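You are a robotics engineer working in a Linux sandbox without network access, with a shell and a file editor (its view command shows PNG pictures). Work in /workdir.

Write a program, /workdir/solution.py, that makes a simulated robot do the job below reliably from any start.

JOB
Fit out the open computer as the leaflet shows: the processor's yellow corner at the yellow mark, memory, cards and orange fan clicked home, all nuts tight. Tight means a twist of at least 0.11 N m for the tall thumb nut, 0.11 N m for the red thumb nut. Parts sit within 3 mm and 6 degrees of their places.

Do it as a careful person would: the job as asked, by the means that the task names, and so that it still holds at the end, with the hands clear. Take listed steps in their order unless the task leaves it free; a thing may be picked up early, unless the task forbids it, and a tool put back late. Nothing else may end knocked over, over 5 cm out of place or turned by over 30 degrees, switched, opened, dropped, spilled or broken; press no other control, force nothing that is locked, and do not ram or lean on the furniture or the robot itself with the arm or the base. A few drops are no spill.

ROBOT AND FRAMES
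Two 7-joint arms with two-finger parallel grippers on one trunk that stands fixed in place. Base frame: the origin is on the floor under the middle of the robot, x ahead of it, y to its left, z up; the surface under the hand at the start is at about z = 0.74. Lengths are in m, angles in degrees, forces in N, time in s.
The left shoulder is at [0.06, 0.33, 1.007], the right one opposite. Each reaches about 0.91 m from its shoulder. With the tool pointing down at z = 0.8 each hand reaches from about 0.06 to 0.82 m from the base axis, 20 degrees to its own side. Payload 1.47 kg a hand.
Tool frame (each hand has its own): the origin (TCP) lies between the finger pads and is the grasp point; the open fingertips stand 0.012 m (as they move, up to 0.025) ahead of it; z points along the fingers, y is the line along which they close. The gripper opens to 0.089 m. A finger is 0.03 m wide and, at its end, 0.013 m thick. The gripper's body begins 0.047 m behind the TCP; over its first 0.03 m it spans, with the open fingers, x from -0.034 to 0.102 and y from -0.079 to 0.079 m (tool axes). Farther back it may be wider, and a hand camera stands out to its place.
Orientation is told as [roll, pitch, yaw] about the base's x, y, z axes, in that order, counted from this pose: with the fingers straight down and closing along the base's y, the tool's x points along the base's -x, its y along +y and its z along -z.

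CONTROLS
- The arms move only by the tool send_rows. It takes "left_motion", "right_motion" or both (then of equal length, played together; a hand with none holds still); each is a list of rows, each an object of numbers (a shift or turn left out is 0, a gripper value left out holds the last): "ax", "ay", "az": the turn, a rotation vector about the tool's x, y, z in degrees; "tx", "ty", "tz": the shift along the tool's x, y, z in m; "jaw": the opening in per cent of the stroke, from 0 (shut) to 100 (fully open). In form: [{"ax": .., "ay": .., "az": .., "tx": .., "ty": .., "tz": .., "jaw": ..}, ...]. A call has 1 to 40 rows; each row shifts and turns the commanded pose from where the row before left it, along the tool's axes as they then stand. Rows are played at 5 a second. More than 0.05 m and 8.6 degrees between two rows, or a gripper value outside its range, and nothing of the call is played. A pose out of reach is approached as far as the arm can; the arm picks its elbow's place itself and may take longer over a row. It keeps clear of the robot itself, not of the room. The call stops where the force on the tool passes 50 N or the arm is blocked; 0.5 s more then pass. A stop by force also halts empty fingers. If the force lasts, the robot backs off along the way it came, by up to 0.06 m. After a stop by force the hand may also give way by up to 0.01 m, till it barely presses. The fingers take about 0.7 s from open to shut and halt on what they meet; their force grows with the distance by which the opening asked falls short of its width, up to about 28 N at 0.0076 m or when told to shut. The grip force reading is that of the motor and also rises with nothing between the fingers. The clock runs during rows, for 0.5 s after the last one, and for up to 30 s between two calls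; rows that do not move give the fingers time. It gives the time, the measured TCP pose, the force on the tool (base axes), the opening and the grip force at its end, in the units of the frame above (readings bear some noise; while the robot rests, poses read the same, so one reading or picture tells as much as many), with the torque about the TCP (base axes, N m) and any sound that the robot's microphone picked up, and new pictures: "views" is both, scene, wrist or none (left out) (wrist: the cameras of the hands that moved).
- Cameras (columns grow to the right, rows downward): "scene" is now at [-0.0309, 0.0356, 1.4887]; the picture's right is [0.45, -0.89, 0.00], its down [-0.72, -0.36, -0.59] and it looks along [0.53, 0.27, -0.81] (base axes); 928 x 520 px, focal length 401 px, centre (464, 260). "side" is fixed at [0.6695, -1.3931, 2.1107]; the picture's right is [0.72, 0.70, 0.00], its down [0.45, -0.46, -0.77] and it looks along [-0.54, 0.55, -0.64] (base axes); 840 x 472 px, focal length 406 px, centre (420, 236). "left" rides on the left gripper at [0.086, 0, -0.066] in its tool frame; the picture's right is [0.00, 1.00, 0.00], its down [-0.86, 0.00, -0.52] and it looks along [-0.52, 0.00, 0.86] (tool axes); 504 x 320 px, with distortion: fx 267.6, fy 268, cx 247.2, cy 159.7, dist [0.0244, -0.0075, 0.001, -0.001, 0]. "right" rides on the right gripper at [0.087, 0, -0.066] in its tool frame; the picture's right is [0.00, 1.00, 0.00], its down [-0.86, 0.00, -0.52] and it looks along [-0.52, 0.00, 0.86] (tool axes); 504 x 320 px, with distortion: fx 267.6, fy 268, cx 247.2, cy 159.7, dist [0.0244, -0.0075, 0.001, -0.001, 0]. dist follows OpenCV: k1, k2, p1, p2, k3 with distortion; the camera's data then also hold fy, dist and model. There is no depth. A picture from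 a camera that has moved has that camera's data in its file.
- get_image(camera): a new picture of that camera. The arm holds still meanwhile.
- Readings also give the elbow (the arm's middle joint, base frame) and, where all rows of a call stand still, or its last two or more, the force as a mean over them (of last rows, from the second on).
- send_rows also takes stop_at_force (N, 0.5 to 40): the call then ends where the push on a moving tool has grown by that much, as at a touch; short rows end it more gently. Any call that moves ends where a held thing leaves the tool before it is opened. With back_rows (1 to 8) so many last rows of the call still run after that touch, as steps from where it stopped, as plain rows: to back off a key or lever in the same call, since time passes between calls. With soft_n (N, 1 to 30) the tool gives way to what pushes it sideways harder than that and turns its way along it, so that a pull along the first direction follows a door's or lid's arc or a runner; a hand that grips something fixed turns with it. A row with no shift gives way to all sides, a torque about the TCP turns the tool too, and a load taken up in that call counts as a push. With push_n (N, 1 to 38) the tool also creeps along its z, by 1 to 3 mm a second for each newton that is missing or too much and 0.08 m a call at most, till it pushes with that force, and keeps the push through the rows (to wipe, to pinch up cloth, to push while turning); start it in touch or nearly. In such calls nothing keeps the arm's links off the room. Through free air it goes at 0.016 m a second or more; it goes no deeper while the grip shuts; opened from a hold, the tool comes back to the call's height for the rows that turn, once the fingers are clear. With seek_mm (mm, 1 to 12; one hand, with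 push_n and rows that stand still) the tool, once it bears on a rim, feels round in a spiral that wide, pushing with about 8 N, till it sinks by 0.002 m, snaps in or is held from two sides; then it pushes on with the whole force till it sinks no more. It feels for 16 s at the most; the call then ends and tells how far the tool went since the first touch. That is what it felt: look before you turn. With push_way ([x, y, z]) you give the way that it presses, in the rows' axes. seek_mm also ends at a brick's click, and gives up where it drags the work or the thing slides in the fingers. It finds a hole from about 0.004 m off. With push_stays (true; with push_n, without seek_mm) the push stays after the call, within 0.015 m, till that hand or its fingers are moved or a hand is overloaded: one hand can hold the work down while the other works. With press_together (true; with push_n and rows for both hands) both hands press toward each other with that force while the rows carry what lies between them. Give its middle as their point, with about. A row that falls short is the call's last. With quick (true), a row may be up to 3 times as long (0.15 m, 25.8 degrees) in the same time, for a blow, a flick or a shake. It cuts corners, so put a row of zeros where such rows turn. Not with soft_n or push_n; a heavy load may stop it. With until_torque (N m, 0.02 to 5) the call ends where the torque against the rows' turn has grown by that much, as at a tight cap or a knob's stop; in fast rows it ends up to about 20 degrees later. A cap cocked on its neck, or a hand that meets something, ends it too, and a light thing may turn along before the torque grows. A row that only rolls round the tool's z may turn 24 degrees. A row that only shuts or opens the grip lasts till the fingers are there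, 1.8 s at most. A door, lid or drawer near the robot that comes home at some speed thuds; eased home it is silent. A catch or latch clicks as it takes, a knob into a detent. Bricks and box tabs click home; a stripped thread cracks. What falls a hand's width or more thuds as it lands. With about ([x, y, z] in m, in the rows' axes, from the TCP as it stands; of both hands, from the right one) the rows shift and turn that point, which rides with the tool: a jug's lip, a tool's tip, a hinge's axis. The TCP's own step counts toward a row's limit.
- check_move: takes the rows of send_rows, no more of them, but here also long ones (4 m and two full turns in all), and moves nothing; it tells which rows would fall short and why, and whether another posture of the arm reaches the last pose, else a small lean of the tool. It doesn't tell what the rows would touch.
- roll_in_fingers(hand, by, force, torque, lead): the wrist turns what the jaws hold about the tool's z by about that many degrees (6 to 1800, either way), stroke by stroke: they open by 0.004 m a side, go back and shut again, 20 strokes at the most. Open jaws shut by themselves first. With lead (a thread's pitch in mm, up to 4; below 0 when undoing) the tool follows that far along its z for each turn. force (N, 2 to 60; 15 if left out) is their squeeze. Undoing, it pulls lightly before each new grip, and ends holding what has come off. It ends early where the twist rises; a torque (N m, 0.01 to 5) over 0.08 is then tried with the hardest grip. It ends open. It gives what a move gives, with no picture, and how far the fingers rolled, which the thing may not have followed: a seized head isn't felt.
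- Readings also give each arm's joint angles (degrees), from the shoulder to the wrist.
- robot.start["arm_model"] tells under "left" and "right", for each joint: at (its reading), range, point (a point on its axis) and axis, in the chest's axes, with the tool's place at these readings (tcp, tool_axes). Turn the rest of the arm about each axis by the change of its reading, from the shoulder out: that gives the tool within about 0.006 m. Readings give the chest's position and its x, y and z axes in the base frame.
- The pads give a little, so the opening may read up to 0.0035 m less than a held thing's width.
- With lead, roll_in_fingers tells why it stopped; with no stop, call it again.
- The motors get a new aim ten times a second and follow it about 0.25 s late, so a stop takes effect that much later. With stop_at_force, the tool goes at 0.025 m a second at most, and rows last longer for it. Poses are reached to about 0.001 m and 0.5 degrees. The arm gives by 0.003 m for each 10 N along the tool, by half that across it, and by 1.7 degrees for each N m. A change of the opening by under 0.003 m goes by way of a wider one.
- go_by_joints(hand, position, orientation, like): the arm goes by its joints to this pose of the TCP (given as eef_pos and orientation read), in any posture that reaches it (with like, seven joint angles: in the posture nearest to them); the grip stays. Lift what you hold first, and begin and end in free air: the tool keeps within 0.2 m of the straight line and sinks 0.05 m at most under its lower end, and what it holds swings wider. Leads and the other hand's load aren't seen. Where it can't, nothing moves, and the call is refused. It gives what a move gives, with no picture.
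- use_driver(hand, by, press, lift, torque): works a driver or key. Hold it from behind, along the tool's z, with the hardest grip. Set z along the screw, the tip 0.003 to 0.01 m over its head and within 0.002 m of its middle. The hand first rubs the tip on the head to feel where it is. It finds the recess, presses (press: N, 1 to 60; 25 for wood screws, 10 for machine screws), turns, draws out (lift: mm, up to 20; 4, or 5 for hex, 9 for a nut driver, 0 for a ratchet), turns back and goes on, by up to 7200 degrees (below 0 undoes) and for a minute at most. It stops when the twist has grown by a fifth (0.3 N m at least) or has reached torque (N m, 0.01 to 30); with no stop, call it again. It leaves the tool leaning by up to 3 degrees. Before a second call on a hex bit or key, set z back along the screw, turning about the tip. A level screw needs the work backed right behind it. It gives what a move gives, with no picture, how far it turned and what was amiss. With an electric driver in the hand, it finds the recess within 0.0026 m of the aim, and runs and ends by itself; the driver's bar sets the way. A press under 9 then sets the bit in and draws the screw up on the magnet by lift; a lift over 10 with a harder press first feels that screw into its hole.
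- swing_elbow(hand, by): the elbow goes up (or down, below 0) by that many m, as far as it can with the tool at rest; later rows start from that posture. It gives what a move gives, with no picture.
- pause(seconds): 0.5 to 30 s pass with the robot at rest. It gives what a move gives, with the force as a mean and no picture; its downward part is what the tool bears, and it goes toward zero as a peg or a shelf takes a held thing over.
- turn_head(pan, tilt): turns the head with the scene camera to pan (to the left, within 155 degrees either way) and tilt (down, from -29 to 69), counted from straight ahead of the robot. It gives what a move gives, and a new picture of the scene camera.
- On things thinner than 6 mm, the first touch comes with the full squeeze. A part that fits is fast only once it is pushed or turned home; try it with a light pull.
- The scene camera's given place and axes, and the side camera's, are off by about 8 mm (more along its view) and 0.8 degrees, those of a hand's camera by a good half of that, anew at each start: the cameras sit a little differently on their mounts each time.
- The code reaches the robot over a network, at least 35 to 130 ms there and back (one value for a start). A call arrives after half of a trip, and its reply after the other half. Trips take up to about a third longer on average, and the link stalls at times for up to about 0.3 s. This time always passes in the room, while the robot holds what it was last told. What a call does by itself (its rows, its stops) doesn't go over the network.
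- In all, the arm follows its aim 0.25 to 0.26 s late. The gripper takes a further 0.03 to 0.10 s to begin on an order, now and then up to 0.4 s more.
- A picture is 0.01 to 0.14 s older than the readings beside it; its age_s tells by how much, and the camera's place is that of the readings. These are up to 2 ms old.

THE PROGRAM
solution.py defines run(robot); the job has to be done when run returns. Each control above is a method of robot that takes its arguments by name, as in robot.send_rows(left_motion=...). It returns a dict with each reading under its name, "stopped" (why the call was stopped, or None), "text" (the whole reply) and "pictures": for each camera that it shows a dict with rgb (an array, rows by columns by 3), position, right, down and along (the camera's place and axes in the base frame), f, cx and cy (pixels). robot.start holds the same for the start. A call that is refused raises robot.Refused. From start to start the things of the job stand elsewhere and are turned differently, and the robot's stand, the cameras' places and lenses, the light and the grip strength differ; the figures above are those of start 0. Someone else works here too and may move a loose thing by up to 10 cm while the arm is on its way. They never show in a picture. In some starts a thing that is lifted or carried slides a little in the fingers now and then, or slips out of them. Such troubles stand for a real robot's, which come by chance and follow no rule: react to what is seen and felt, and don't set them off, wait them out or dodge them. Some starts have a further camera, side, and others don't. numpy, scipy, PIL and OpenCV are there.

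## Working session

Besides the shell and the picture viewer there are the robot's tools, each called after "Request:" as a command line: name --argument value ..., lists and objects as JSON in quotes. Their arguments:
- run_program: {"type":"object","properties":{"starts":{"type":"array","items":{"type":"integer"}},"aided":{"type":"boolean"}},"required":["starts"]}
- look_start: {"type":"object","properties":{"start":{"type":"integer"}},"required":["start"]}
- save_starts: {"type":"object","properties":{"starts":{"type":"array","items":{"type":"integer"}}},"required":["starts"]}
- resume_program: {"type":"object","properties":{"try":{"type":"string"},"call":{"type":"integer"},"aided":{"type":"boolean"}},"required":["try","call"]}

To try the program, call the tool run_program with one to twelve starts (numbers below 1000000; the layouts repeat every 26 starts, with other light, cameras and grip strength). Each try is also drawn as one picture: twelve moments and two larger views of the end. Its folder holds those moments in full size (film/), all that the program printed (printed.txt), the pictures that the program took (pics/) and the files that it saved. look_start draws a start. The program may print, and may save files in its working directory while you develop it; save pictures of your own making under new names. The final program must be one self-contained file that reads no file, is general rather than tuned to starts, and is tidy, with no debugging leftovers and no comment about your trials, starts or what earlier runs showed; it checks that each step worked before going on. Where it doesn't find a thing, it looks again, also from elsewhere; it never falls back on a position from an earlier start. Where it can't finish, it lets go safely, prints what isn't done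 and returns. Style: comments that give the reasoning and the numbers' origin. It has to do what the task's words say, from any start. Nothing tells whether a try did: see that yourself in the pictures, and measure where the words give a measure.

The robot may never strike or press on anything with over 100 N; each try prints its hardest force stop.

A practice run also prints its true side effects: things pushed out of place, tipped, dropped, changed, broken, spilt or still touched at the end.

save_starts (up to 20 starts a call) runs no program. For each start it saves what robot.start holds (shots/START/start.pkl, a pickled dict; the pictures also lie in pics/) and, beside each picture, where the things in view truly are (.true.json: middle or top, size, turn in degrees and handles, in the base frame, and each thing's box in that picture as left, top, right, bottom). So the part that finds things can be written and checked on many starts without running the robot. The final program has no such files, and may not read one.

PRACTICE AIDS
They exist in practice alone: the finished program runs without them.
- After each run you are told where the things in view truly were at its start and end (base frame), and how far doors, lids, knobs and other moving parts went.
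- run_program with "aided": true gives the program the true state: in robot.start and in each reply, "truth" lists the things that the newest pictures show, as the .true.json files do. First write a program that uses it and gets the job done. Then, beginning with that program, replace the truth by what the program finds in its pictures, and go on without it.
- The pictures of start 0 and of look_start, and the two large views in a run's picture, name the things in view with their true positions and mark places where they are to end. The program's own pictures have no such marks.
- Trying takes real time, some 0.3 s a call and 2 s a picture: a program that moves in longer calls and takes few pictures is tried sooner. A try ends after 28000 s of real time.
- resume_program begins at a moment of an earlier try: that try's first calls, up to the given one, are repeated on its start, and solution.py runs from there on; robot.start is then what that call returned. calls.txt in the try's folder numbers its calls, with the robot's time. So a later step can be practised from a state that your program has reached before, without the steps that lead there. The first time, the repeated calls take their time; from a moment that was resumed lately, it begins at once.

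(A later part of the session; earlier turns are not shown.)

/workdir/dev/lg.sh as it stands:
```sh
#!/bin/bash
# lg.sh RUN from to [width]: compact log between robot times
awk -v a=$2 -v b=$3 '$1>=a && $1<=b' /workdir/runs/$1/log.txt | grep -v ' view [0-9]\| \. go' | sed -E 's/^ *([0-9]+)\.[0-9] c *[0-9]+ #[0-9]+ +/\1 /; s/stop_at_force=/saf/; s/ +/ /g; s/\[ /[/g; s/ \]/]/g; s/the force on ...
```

View /workdir/tmp/a.png

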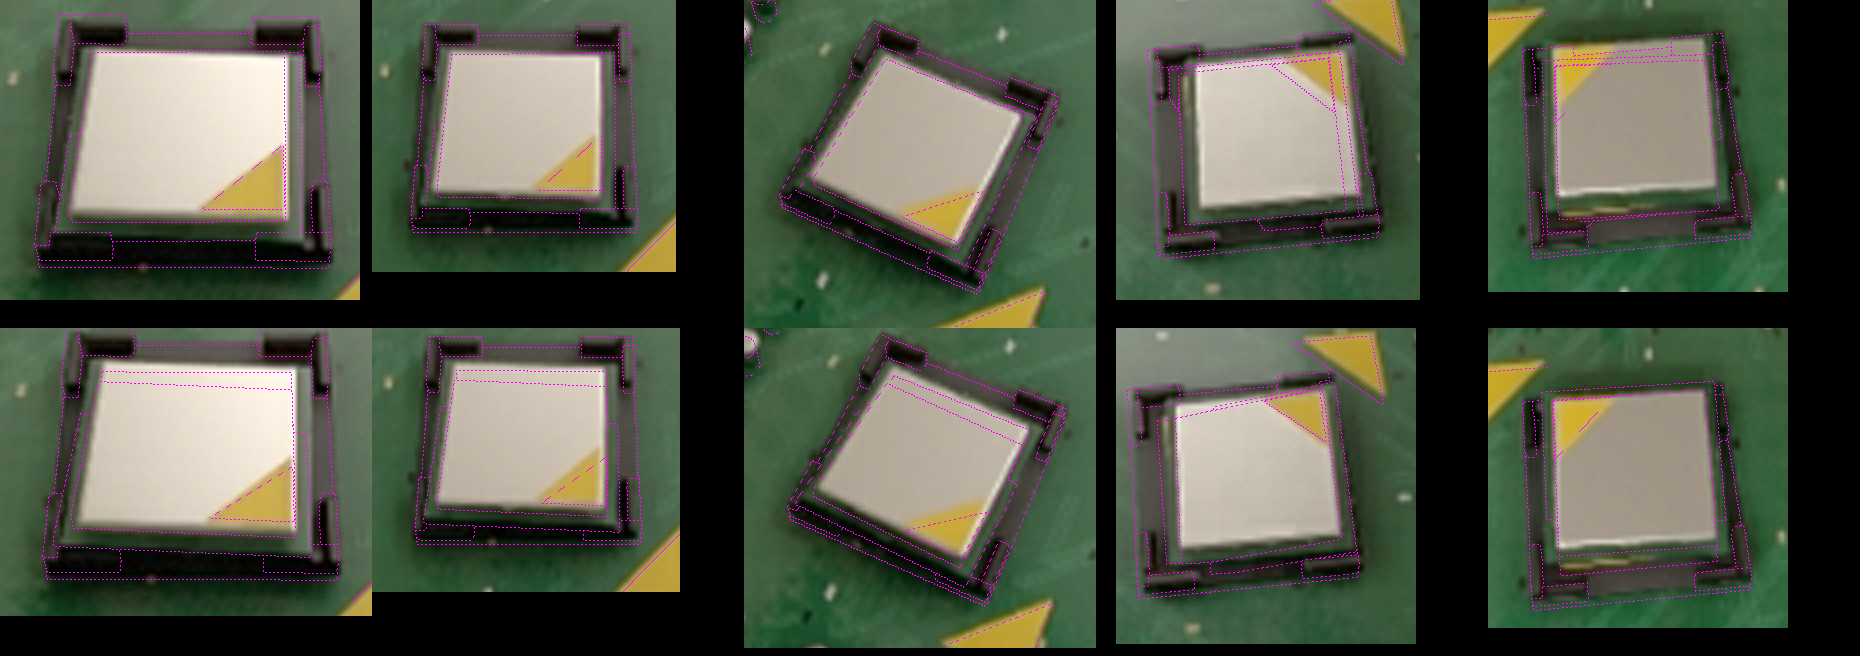

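```bash
cd /workdir && dev/lg.sh 019_start295 731 1470 200 | grep -v 'search\|saf16.*[0-9] *$\|locate case\|grip \[' | sed -E 's/ -> / /; s/\. se //; s/\[0\. 0\. 0\.\] //' | awk '{print}' | cut -c1-150 | grep -v '^[0-9]* l [0-9]* \[[^]]*\] saf[48] .*dt[0-9.]* *$'
```

```text
731 inspected processor True err [1.1 -0.5 -1.6] yaw -84/-84 tilt 6/0
731 PRINT FAIL the processor could not be put in
731 PRINT processor: in place
731 ===== heat sink
731 HEAT:L0
735 l 1 [70.0] [518.8 367.9 895.1] [0.1 -0.1 -60.2] F [-0.1 0.2 0.7] w70.3 dt3.9 
737 locate heat sink [104] met [0.81] moved [0.2 0.8 0.] [-0.1 0. 0.2] err [0.5 -0.4 0.5] yaw -2/-3 tilt 0/0
741 locate heat sink [104, 105] met [0.78] moved [0.3 -0.4 0.] [-0.1 -0. -0.1] err [0.8 -0.9 0.6] yaw -2/-3 tilt 0/0
747 l 1 [0.0] [593.4 44.3 776.3] [-0.2 -0.1 -92.4] F [0.2 -0.2 0.7] w53.8 dt1.6 
750 l 13 [-0.4 0.1 -125.2] saf16 [591.9 46.2 819.7] [0.1 -0.4 -92.4] F [0.4 -0.2 0.5] w0.0 dt2.7 STOP stopped in row 6 (left hand): the held thing lef
750 PRINT heat sink: the heat sink slipped out of the fingers
750 RECOVER
753 INSPECT heat sink
764 identify [106, 107, 108, 109] [591.9 45.9 760.]
764 inspected heat sink True err [0.3 -0. 0.5] yaw -179/1 tilt 0/0
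764 HEAT:L0
767 l 1 [70.0] [548.1 -56.9 948.9] [0.2 -14.9 60.] F [0.4 -0.1 0.2] w70.5 dt3.8 
772 locate heat sink [110] met [0.8] moved [0.6 -0.6 0.] [-0.1 -0. -0.1] err [0.8 -0.6 0.5] yaw -179/1 tilt 0/0
775 locate heat sink [110, 111] met [0.82] moved [-0.2 -0. 0.1] [-0.1 0. -0.1] err [0.6 -0.7 0.6] yaw -179/1 tilt 0/0
781 l 1 [0.0] [598.5 43.7 774.9] [0.1 -0.5 -89.] F [-0.9 0.8 1.6] w54.1 dt1.7 
787 locate heat sink held [112] met [0.64] moved [-1.9 0.5 -1.1] [-0.4 0.3 0.] err [0.6 -3.2 2.] yaw -179/1 tilt 0/0 BAD
787 I0
790 locate heat sink held [113] met [0.5, 0.55, 0.07, 0.39, 0.51, 0.56, 0.42] moved [0.2 0.1 -0.2] [-0. 0.1 0.1] err [-2.1 -0.6 1.4] yaw 96/-84 tilt 0
795 locate heat sink held [114] met [0.58] moved [-0.6 -0. 0.6] [-0.3 -0.3 -0.3] err [-3.3 -2.5 0.5] yaw 97/-84 tilt 0/0 BAD
798 l 12 [0. 0.2 16.] saf4 [513. 369.1 804.6] [-0.2 0.1 -173.5] F [-0.6 0.1 -1.9] w54.1 dt1.9 STOP stopped in row 7 (left hand): touch
800 l 8 soft_n=2 push_n=6 [514.9 367.9 804.4] [-0.1 0.1 -173.6] F [-0.8 0.5 3.3] w54.1 dt2.3 
807 l 3 seek_mm=4 push_n=6 [509.9 368.6 793.9] [0.1 -0.4 -173.5] F [-0.9 -0.3 -1.2] w54.1 dt6.8 STOP the left tool went since the first touch: [-0.004
808 l 1 [70.1] [510.1 368.7 793.9] [0.1 -0.4 -173.5] F [0.2 -0.9 0.] w70.4 dt1.0 
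813 locate heat sink [115, 116] met [0.7] moved [0.4 0.4 -0.2] [-0. -0.2 0.3] err [1. -0.9 -0.2] yaw 97/-83 tilt 0/0
813 is_home True [-0.3 0.4 -0.2] 0.375960500036545
813 is_home True [-0.3 0.4 -0.2] 0.375960500036545
813 PRINT heat sink: in place
813 ===== tall thumb nut
813 INSPECT tall thumb nut
824 inspected tall thumb nut True err [-0.3 -0.2 0.5] yaw 95/-153 tilt 0/0
824 TALL:L0
826 l 1 [33.4] [721.9 98.7 895.1] [0.1 -15.2 -89.9] F [-1.4 -0.4 0.8] w33.2 dt2.2 
830 locate tall thumb nut [120] met [0.88] moved [0.5 -0.4 0.] [-0. -0. 0.] err [0.2 -0.6 0.6] yaw 95/-153 tilt 0/0
833 locate tall thumb nut [120, 121] met [0.94] moved [-0.1 -0.1 0.] [-0. -0. -0.] err [0. -0.7 0.6] yaw 95/-153 tilt 0/0
838 l 1 [0.0] [713.2 68.5 798.8] [-0.1 0.3 95.3] F [0.3 0. -0.1] w17.8 dt1.4 
844 locate tall thumb nut held [122] met [0.73] moved [-3.4 0.3 -2.2] [-0.5 -0.6 -0.] err [0.1 2.2 0.5] yaw 95/-153 tilt 0/0
844 I1
849 locate tall thumb nut held [123] met [0.52, 0.44, 0.33, 0.52, 0.52, 0.54, 0.48] moved [0.9 0.1 -0.7] [-0.2 0.9 0.] err [0.4 -1.2 2.9] yaw -61/50 t
853 locate tall thumb nut held [124] met [0.61] moved [-0.2 0. -0.2] [-0. -0.6 0.] err [0.3 -1.5 3.2] yaw -61/50 tilt 1/1 BAD
856 l 11 [-0.1 0.2 13.5] saf4 [516.8 317.6 830.8] [-0.6 0.1 -61.3] F [0.5 -0.1 0.3] w17.8 dt1.9 STOP stopped in row 6 (left hand): touch
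858 l 8 soft_n=2 push_n=6 [516.7 317.6 830.8] [-0.4 0. -61.3] F [-0.6 0.3 6.8] w17.8 dt2.2 
864 l 3 seek_mm=4 push_n=6 [516.5 317.5 830.5] [0.1 -0.1 -61.3] F [2. -0.8 0.5] w17.8 dt5.6 STOP the left tool went since the first touch: [-0.0002, -
870 l 30 [-0.2 1.7 -0.] push_n=3 [515.6 318.3 829.2] [-0.9 -0.1 58.7] F [-2.1 3.8 2.5] w17.8 dt6.6 
872 l 6 push_n=3 [515.5 318.3 829.2] [-0.9 -0.3 58.6] F [0.7 3.5 -4.5] w17.8 dt1.8 
874 l 1 [33.8] [515.5 318.3 829.2] [-0.8 -0.1 58.5] F [0.3 0.5 0.4] w34.0 dt1.4 
877 locate tall thumb nut [125, 126] met [0.88] moved [-0.2 -0.5 -0.7] [0.6 -0.3 0.] err [0.3 -1.2 0.3] yaw -61/174 tilt 1/0
877 is_home True [0.5 -0.3 4.3] 0.7237700234576449
877 is_home True [0.5 -0.3 4.3] 0.723770023458652
877 S
879 l 1 [33.4] [514.4 319.2 889.5] [-1.1 0. 58.9] F [-0.9 0. 0.2] w34.0 dt1.3 
882 locate tall thumb nut [127] met [0.71] moved [1.8 -0.3 0.] [0. -0. 0.] err [2.1 -1.5 0.3] yaw -61/174 tilt 0/0
883 locate tall thumb nut [127, 128] met [0.74] moved [-0.9 -0. 0.] [0. -0. -0.] err [1.2 -1.5 0.4] yaw -61/174 tilt 0/0
945 . ro l by=900 torque=0.16 [516. 319. 827.] [-0.5 0.1 178.4] F [0.1 0.1 0.1] w28.0 dt56.9 fingers rolled: 900.0 | strokes: 7
1002 . ro l by=900 torque=0.16 [516.2 319.3 824.2] [0.9 0.5 178.3] F [-0.2 0.2 -0.1] w28.0 dt56.8 fingers rolled: 900.0 | strokes: 7
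1006 locate tall thumb nut [129] met [0.71] moved [0. 0.1 -0.3] err [1.2 -1.5 0.] yaw -61/174 tilt 0/0
1006 PRINT tall thumb nut: in place
1006 ===== tall thumb nut
1006 INSPECT tall thumb nut
1015 inspected tall thumb nut True err [0.4 -0.5 -0.7] yaw 94/-159 tilt 0/0
1015 TALL:L30
1017 l 1 [33.4] [774.2 51.7 905.4] [0. -15. 0.] F [-0.5 -0.2 -0.7] w32.8 dt2.1 
1021 locate tall thumb nut [133] met [0.76] moved [-0.5 0.2 -0.] [-0. -0. 0.] err [-0. -0.3 -0.7] yaw 94/-159 tilt 0/0
1024 locate tall thumb nut [133, 134] met [0.84] moved [-0. -0.2 -0.] [0. -0. -0.] err [-0. -0.5 -0.7] yaw 94/-159 tilt 0/0
1030 l 1 [0.0] [802.9 47. 811.7] [0. 30. 153.6] F [0. -0.5 -0.1] w17.9 dt1.0 
1035 locate tall thumb nut held [135] met [0.61] moved [-1.2 0.1 -2.5] [0.2 0.2 0.1] err [-3.2 -0.3 -1.1] yaw 94/-159 tilt 0/1 BAD
1035 V30
1047 locate tall thumb nut held [136] met [0.65] moved [0.2 0.1 -0.4] [0.3 -0.1 0.2] err [-1.4 -3.4 -1.] yaw -180/-73 tilt 0/0 BAD
1056 l 13 [-9. -0.2 15.6] saf4 [643.9 60.5 800.9] [0.5 30. -119.7] F [-0.9 -0.1 -0.2] w17.9 dt3.3 STOP stopped in row 13 (left hand): touch
1057 l 1 [33.9] [643.9 60.5 800.8] [0.4 30. -119.7] F [-0.1 -0.1 -0.2] w34.0 dt1.0 
1062 locate tall thumb nut [137, 138] met [0.85] moved [1.5 1. 0.] [-0. 0. 0.] err [-0.2 -1.1 0.6] yaw -180/-73 tilt 0/0
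1062 TALL:L0
1064 l 1 [33.4] [616.9 14.1 892.2] [0.5 30. -119.7] F [-1.2 -0.3 0.2] w34.0 dt1.4 
1067 locate tall thumb nut [139] met [0.61] moved [1.1 1.1 -0.] [0. 0. -0.] err [0.9 -0. 0.5] yaw -180/-73 tilt 0/0
1070 locate tall thumb nut [139, 140] met [0.72] moved [-0.4 -0.3 0.] [-0. 0. 0.] err [0.5 -0.4 0.6] yaw -180/-73 tilt 0/0
1075 l 1 [0.0] [645.6 63.6 798.3] [0.1 0.1 180.1] F [0.3 0.2 0.5] w17.9 dt1.0 
1081 locate tall thumb nut held [141] met [0.67] moved [-2.1 0.2 -3.2] [-0.2 -1.8 -0.] err [-1.3 -1.2 3.3] yaw -180/-73 tilt 2/0 BAD
1081 I2
1084 locate tall thumb nut held [142] met [0.6] moved [-0.3 0.1 0.6] [0. 0.3 0.] err [0.8 1.1 2.6] yaw -46/61 tilt 0/2
1088 locate tall thumb nut held [143] met [0.71] moved [-0.3 0.1 0.] [0. 0.4 0.] err [1.2 0.1 3.] yaw -46/61 tilt 0/1 BAD
1091 l 11 [-0.3 0. 13.5] saf4 [505. 417.8 830.8] [-0.2 0.9 -46.3] F [0.4 -1.3 0.1] w17.9 dt1.6 STOP stopped in row 5 (left hand): touch
1093 l 8 soft_n=2 push_n=6 [504.9 417.8 830.8] [-0.1 0.9 -46.3] F [-0.4 1. 5.6] w17.9 dt2.2 
1100 l 3 seek_mm=4 push_n=6 [504.7 417.7 830.6] [0.6 0.5 -46.1] F [1. 0.8 1.6] w17.9 dt6.6 STOP the left tool went since the first touch: [-0.0002, -0
1106 l 30 [1.2 1.3 0.] push_n=3 [504.5 417.1 829.6] [-0.8 0.6 73.8] F [-0.2 0.2 1.9] w17.9 dt6.6 
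1108 l 6 push_n=3 [504.5 417.1 829.6] [-0.8 0.6 74.] F [0.7 -0.5 -2.6] w17.9 dt1.8 
1109 l 1 [33.9] [505.3 418.1 831.7] [-0.8 0.5 74.] F [0.1 -0.7 -0.2] w33.7 dt1.0 
1113 locate tall thumb nut [144, 145] met [0.78] moved [-0.3 -0.7 -0.9] [-0.9 -0.2 0.] err [-0.7 -1.3 0.1] yaw -46/-177 tilt 1/0
1113 is_home True [0.7 -0.4 4.1] 0.928023039516894
1113 is_home True [0.7 -0.4 4.1] 0.9280230395176796
1113 S
1114 l 1 [33.4] [506. 418.8 888.6] [-0.8 0.6 74.] F [0.4 0.1 0.1] w33.7 dt1.2 
1117 locate tall thumb nut [146] met [0.65] moved [-0.2 0.8 -0.] [-0. 0. -0.] err [-0.9 -0.5 0.1] yaw -46/-177 tilt 0/0
1119 locate tall thumb nut [146, 147] met [0.7] moved [0.8 0. -0.] [0. -0. 0.] err [-0.1 -0.5 0.1] yaw -46/-177 tilt 0/0
1182 . ro l by=900 torque=0.16 [505.1 416.7 825.7] [-0.7 0.2 -166.1] F [-0.5 -0.1 0.5] w28.0 dt58.3 fingers rolled: 900.0 | strokes: 7
1240 . ro l by=900 torque=0.16 [504.3 418.7 824.3] [0.8 0.1 -166.6] F [-0.3 -0.7 -0.2] w28.0 dt57.7 fingers rolled: 900.0 | strokes: 7
1297 . ro l by=900 torque=0.16 [506. 417.4 826.9] [0.3 0.1 -60.5] F [-0.3 0.6 0.1] w27.3 dt55.8 STOP fingers rolled: 405.0 | strokes: 8 | the twist at
1300 locate tall thumb nut [148] met [0.78] moved [0.1 0.1 0.7] [-0. 0. -0.] err [-0. -0.4 0.8] yaw -46/-26 tilt 0/0
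1300 S
1301 l 1 [33.4] [505.4 417.9 887.6] [0.3 0.1 -60.5] F [0.4 0.1 0.7] w33.5 dt1.1 
1304 locate tall thumb nut [149] met [0.71] moved [-0.8 0.3 -0.] [0. 0. -0.] err [-0.1 -1.3 0.] yaw -61/174 tilt 0/0
1305 locate tall thumb nut [149, 150] met [0.71] moved [0.8 -0.6 -0.] [0. -0. -0.] err [0.6 -1.9 0.] yaw -61/174 tilt 0/0
1325 . ro l by=900 torque=0.16 [516.3 318.8 823.6] [0.1 0.1 179.] F [-0.5 -0.5 -0.9] w27.5 dt15.6 STOP fingers rolled: 47.0 | strokes: 2 | the twist a
1329 locate tall thumb nut [151] met [0.68] moved [-0.1 0.3 1.] [-0. 0. 0.] err [0.5 -1.6 1.] yaw -61/119 tilt 0/0
1329 S
1330 l 1 [29.4] [514.7 320.7 889.] [0.1 0.1 179.] F [-0.5 -0.6 0.9] w29.5 dt1.5 
1332 locate tall thumb nut [152] met [0.67] moved [0.6 -0.2 -0.] [0. 0. -0.] err [0.6 -0.7 0.8] yaw -46/-26 tilt 0/0
1334 locate tall thumb nut [152, 153] met [0.71] moved [-0.2 -0.3 -0.] [0. 0. -0.] err [0.4 -1. 0.8] yaw -46/-26 tilt 0/0
1351 . ro l by=900 torque=0.16 [504.9 418.5 824.4] [0.1 0.2 175.3] F [0. -0.4 0.2] w27.6 dt12.0 STOP fingers rolled: 18.0 | strokes: 2 | the twist at 
1354 locate tall thumb nut [154] met [0.83] moved [-0. -0. 0.2] [0. -0. -0.] err [0.3 -1. 1.] yaw -46/-26 tilt 0/0
1354 PRINT tall thumb nut: in place
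1354 ===== orange fan
1354 ORAN:L0
1356 l 1 [75.4] [505.2 419.7 888.6] [0.1 0.2 175.3] F [0.2 0.1 0.7] w75.1 dt1.7 
1358 locate orange fan [155] met [0.59] moved [-0.7 1.2 -0.] [-0. -0. 0.] err [-1. -0.3 0.5] yaw -151/-61 tilt 0/0
1363 locate orange fan [155, 156] met [0.64] moved [-0. 0.2 -0.] [-0.1 -0. -0.] err [-1.1 -0.1 0.5] yaw -151/-61 tilt 0/0
1369 l 1 [0.0] [601.7 -45.9 764.9] [-0.1 0.1 118.9] F [0.1 -0.1 0.4] w60.3 dt1.5 
1374 locate orange fan held [157] met [0.39, 0.21, 0.2, 0.18, 0.39, 0.29, 0.27] moved [-2.4 0.2 0.4] [0.2 -1.3 0.3] err [-1.8 4. 0.2] yaw -152/-61 til
1374 I1
1377 locate orange fan held [158] met [0.51, 0.51, 0.24, 0.32, 0.3, 0.34, 0.29] moved [0.2 0.1 0.3] [-0.2 0. 0.3] err [-0.8 3. -0.5] yaw -174/-83 tilt
1380 locate orange fan held [159] met [0.51, 0.55, 0.17, 0.31, 0.31, 0.5, 0.55] moved [-0.5 0.1 0.4] [-0.2 0. -0.2] err [-0.2 3.4 -1.1] yaw -174/-83 t
1384 l 11 [-0.3 0.1 12.5] saf4 [510.3 361.8 820.4] [0. 1.3 96.9] F [0.5 -0.8 -0.4] w60.3 dt2.5 STOP stopped in row 9 (left hand): touch
1386 l 8 soft_n=2 push_n=15 [512. 361.7 817.2] [-0.1 -0.5 96.8] F [-1.6 -1.5 12.8] w60.3 dt2.2 
1401 l 3 seek_mm=4 push_n=15 [512.5 360.7 816.7] [0.9 -0.1 97.7] F [0. -0.7 1.2] w60.3 dt14.9 STOP the left tool went since the first touch: [0.0002, 
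1401 PRINT orange fan: the orange fan did not go in
1401 RECOVER
1404 I1
1409 locate orange fan held [160] met [0.48, 0.18, 0.35, 0.31, 0.31, 0.3, 0.38] moved [0. 0.1 -1.2] [0.2 -4.5 -0.4] err [1.1 -2.5 -0.7] yaw 7/97 tilt 
1412 locate orange fan held [161] met [0.49, 0.46, 0.22, 0.36, 0.27, 0.29, 0.35] moved [-0.2 0.1 0.2] [-0.1 -0.4 -0.] err [0.5 -4.5 -1.4] yaw 7/97 til
1416 l 11 [-1.3 0. 12.4] saf4 [509.5 369.5 820.7] [-0.2 6.2 -83.5] F [0.2 0. -0.3] w60.3 dt2.4 STOP stopped in row 9 (left hand): touch
1418 l 8 soft_n=2 push_n=15 [511. 370.5 818.2] [0. 4. -83.7] F [-0.6 0.7 14.7] w60.3 dt2.2 
1422 l 3 seek_mm=4 push_n=15 [509.3 367.5 814.5] [0.2 5. -83.7] F [0.2 -1. 0.5] w60.3 dt3.3 STOP the left tool went since the first touch: [-0.0008, -
1423 l 1 [76.3] [509.2 367.5 814.4] [0.2 5. -83.7] F [-0.8 -0.2 1.] w75.9 dt1.2 
1427 locate orange fan [162, 163] met [0.59] moved [0.2 0.9 -0.4] [1.5 0.9 -0.8] err [-0.4 -0.4 0.1] yaw 6/96 tilt 2/0
1427 is_home True [-0.9 0.3 -0.4] 1.9101394841999775
1427 is_home True [-0.9 0.3 -0.4] 1.9101394841999775
1427 PRINT orange fan: in place
1427 ===== memory stick
1427 MEMO:L0
1429 l 1 [22.2] [511.4 361.1 883.3] [0.2 4.9 -83.7] F [0.1 0.9 -0.4] w22.2 dt2.1 
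1431 locate memory stick [164] met [0.79] moved [1. -0.6 0.] [0. -0. -0.3] err [-0.1 -0.7 0.3] yaw 177/-3 tilt 0/0
1433 locate memory stick [164, 165] met [0.82] moved [0.5 -0.4 0.] [-0. -0. 0.2] err [0.4 -1.1 0.3] yaw 177/-3 tilt 0/0
1439 l 1 [0.0] [492.4 541. 794.4] [-0.1 0.1 -93.] F [-0.1 -1.3 0.8] w16.8 dt1.0 
1440 l 1 [22.2] [492.4 541. 794.4] [-0.1 0.1 -93.] F [-0.4 0. 0.4] w21.5 dt1.3 
1440 PRINT memory stick: the fingers did not shut on the memory stick as they should
1440 RECOVER
1444 INSPECT memory stick
1454 inspected memory stick True err [0.2 -0.9 -0.3] yaw 177/-3 tilt 0/0
1454 MEMO:L0
1456 l 1 [22.2] [460.2 603.1 899.7] [0.1 15. 150.] F [-0.9 0.3 0.3] w21.5 dt2.0 
1459 locate memory stick [169] met [0.79] moved [1.6 -0. -0.] [0. 0. -0.5] err [0.5 -0.1 0.3] yaw 177/-3 tilt 0/0
1462 locate memory stick [169, 170] met [0.92] moved [-1.1 0.8 -0.] [0. -0.1 0.4] err [-0.6 0.6 0.3] yaw 177/-3 tilt 0/0
1468 l 1 [0.0] [451.2 544.1 794.7] [-0.2 0.1 -92.9] F [-1.1 -0.9 0.4] w17.1 dt1.0 
1469 l 1 [21.5] [451.2 544.1 794.7] [-0.2 0.1 -92.9] F [0. 0. 0.1] w21.3 dt1.2 
1469 PRINT memory stick: the fingers did not shut on the memory stick as they should
1469 RECOVER
```

```bash
cd /workdir && wc -l src/* dev/*.py && ls runs | tail -20
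```

```text
    21 src/00_head.py
   182 src/10_geometry.py
   179 src/20_models.py
    86 src/25_colours.py
    92 src/30_views.py
   102 src/35_fit.py
   239 src/40_search.py
   185 src/50_arms.py
    90 src/55_parts.py
   110 src/60_bench.py
   184 src/62_eyes.py
   176 src/70_plan.py
   332 src/80_work.py
    89 dev/ba.py
    33 dev/base0.py
    59 dev/exp.py
    73 dev/fake.py
   102 dev/hooks.py
    46 dev/kin0.py
    13 dev/lay.py
    15 dev/mode_full.py
     9 dev/mode_survey.py
    12 dev/mos.py
   174 dev/off.py
    28 dev/ortho.py
    29 dev/pal.py
    37 dev/palfit.py
    63 dev/rec.py
    37 dev/rp.py
    11 dev/sharp.py
    14 dev/show.py
  2002 dev/sol.py
     5 dev/sub.py
    13 dev/t1.py
    13 dev/t2.py
    12 dev/t3.py
    51 dev/tomo.py
  4918 total
015_start193
015_start217
016_start0
016_start1
016_start10
016_start12
016_start15
016_start17
016_start18
016_start2
016_start21
016_start4
016_start5
016_start7
017_start9
018_start0
018_start9
019_start295
019_start297
019_start299
```

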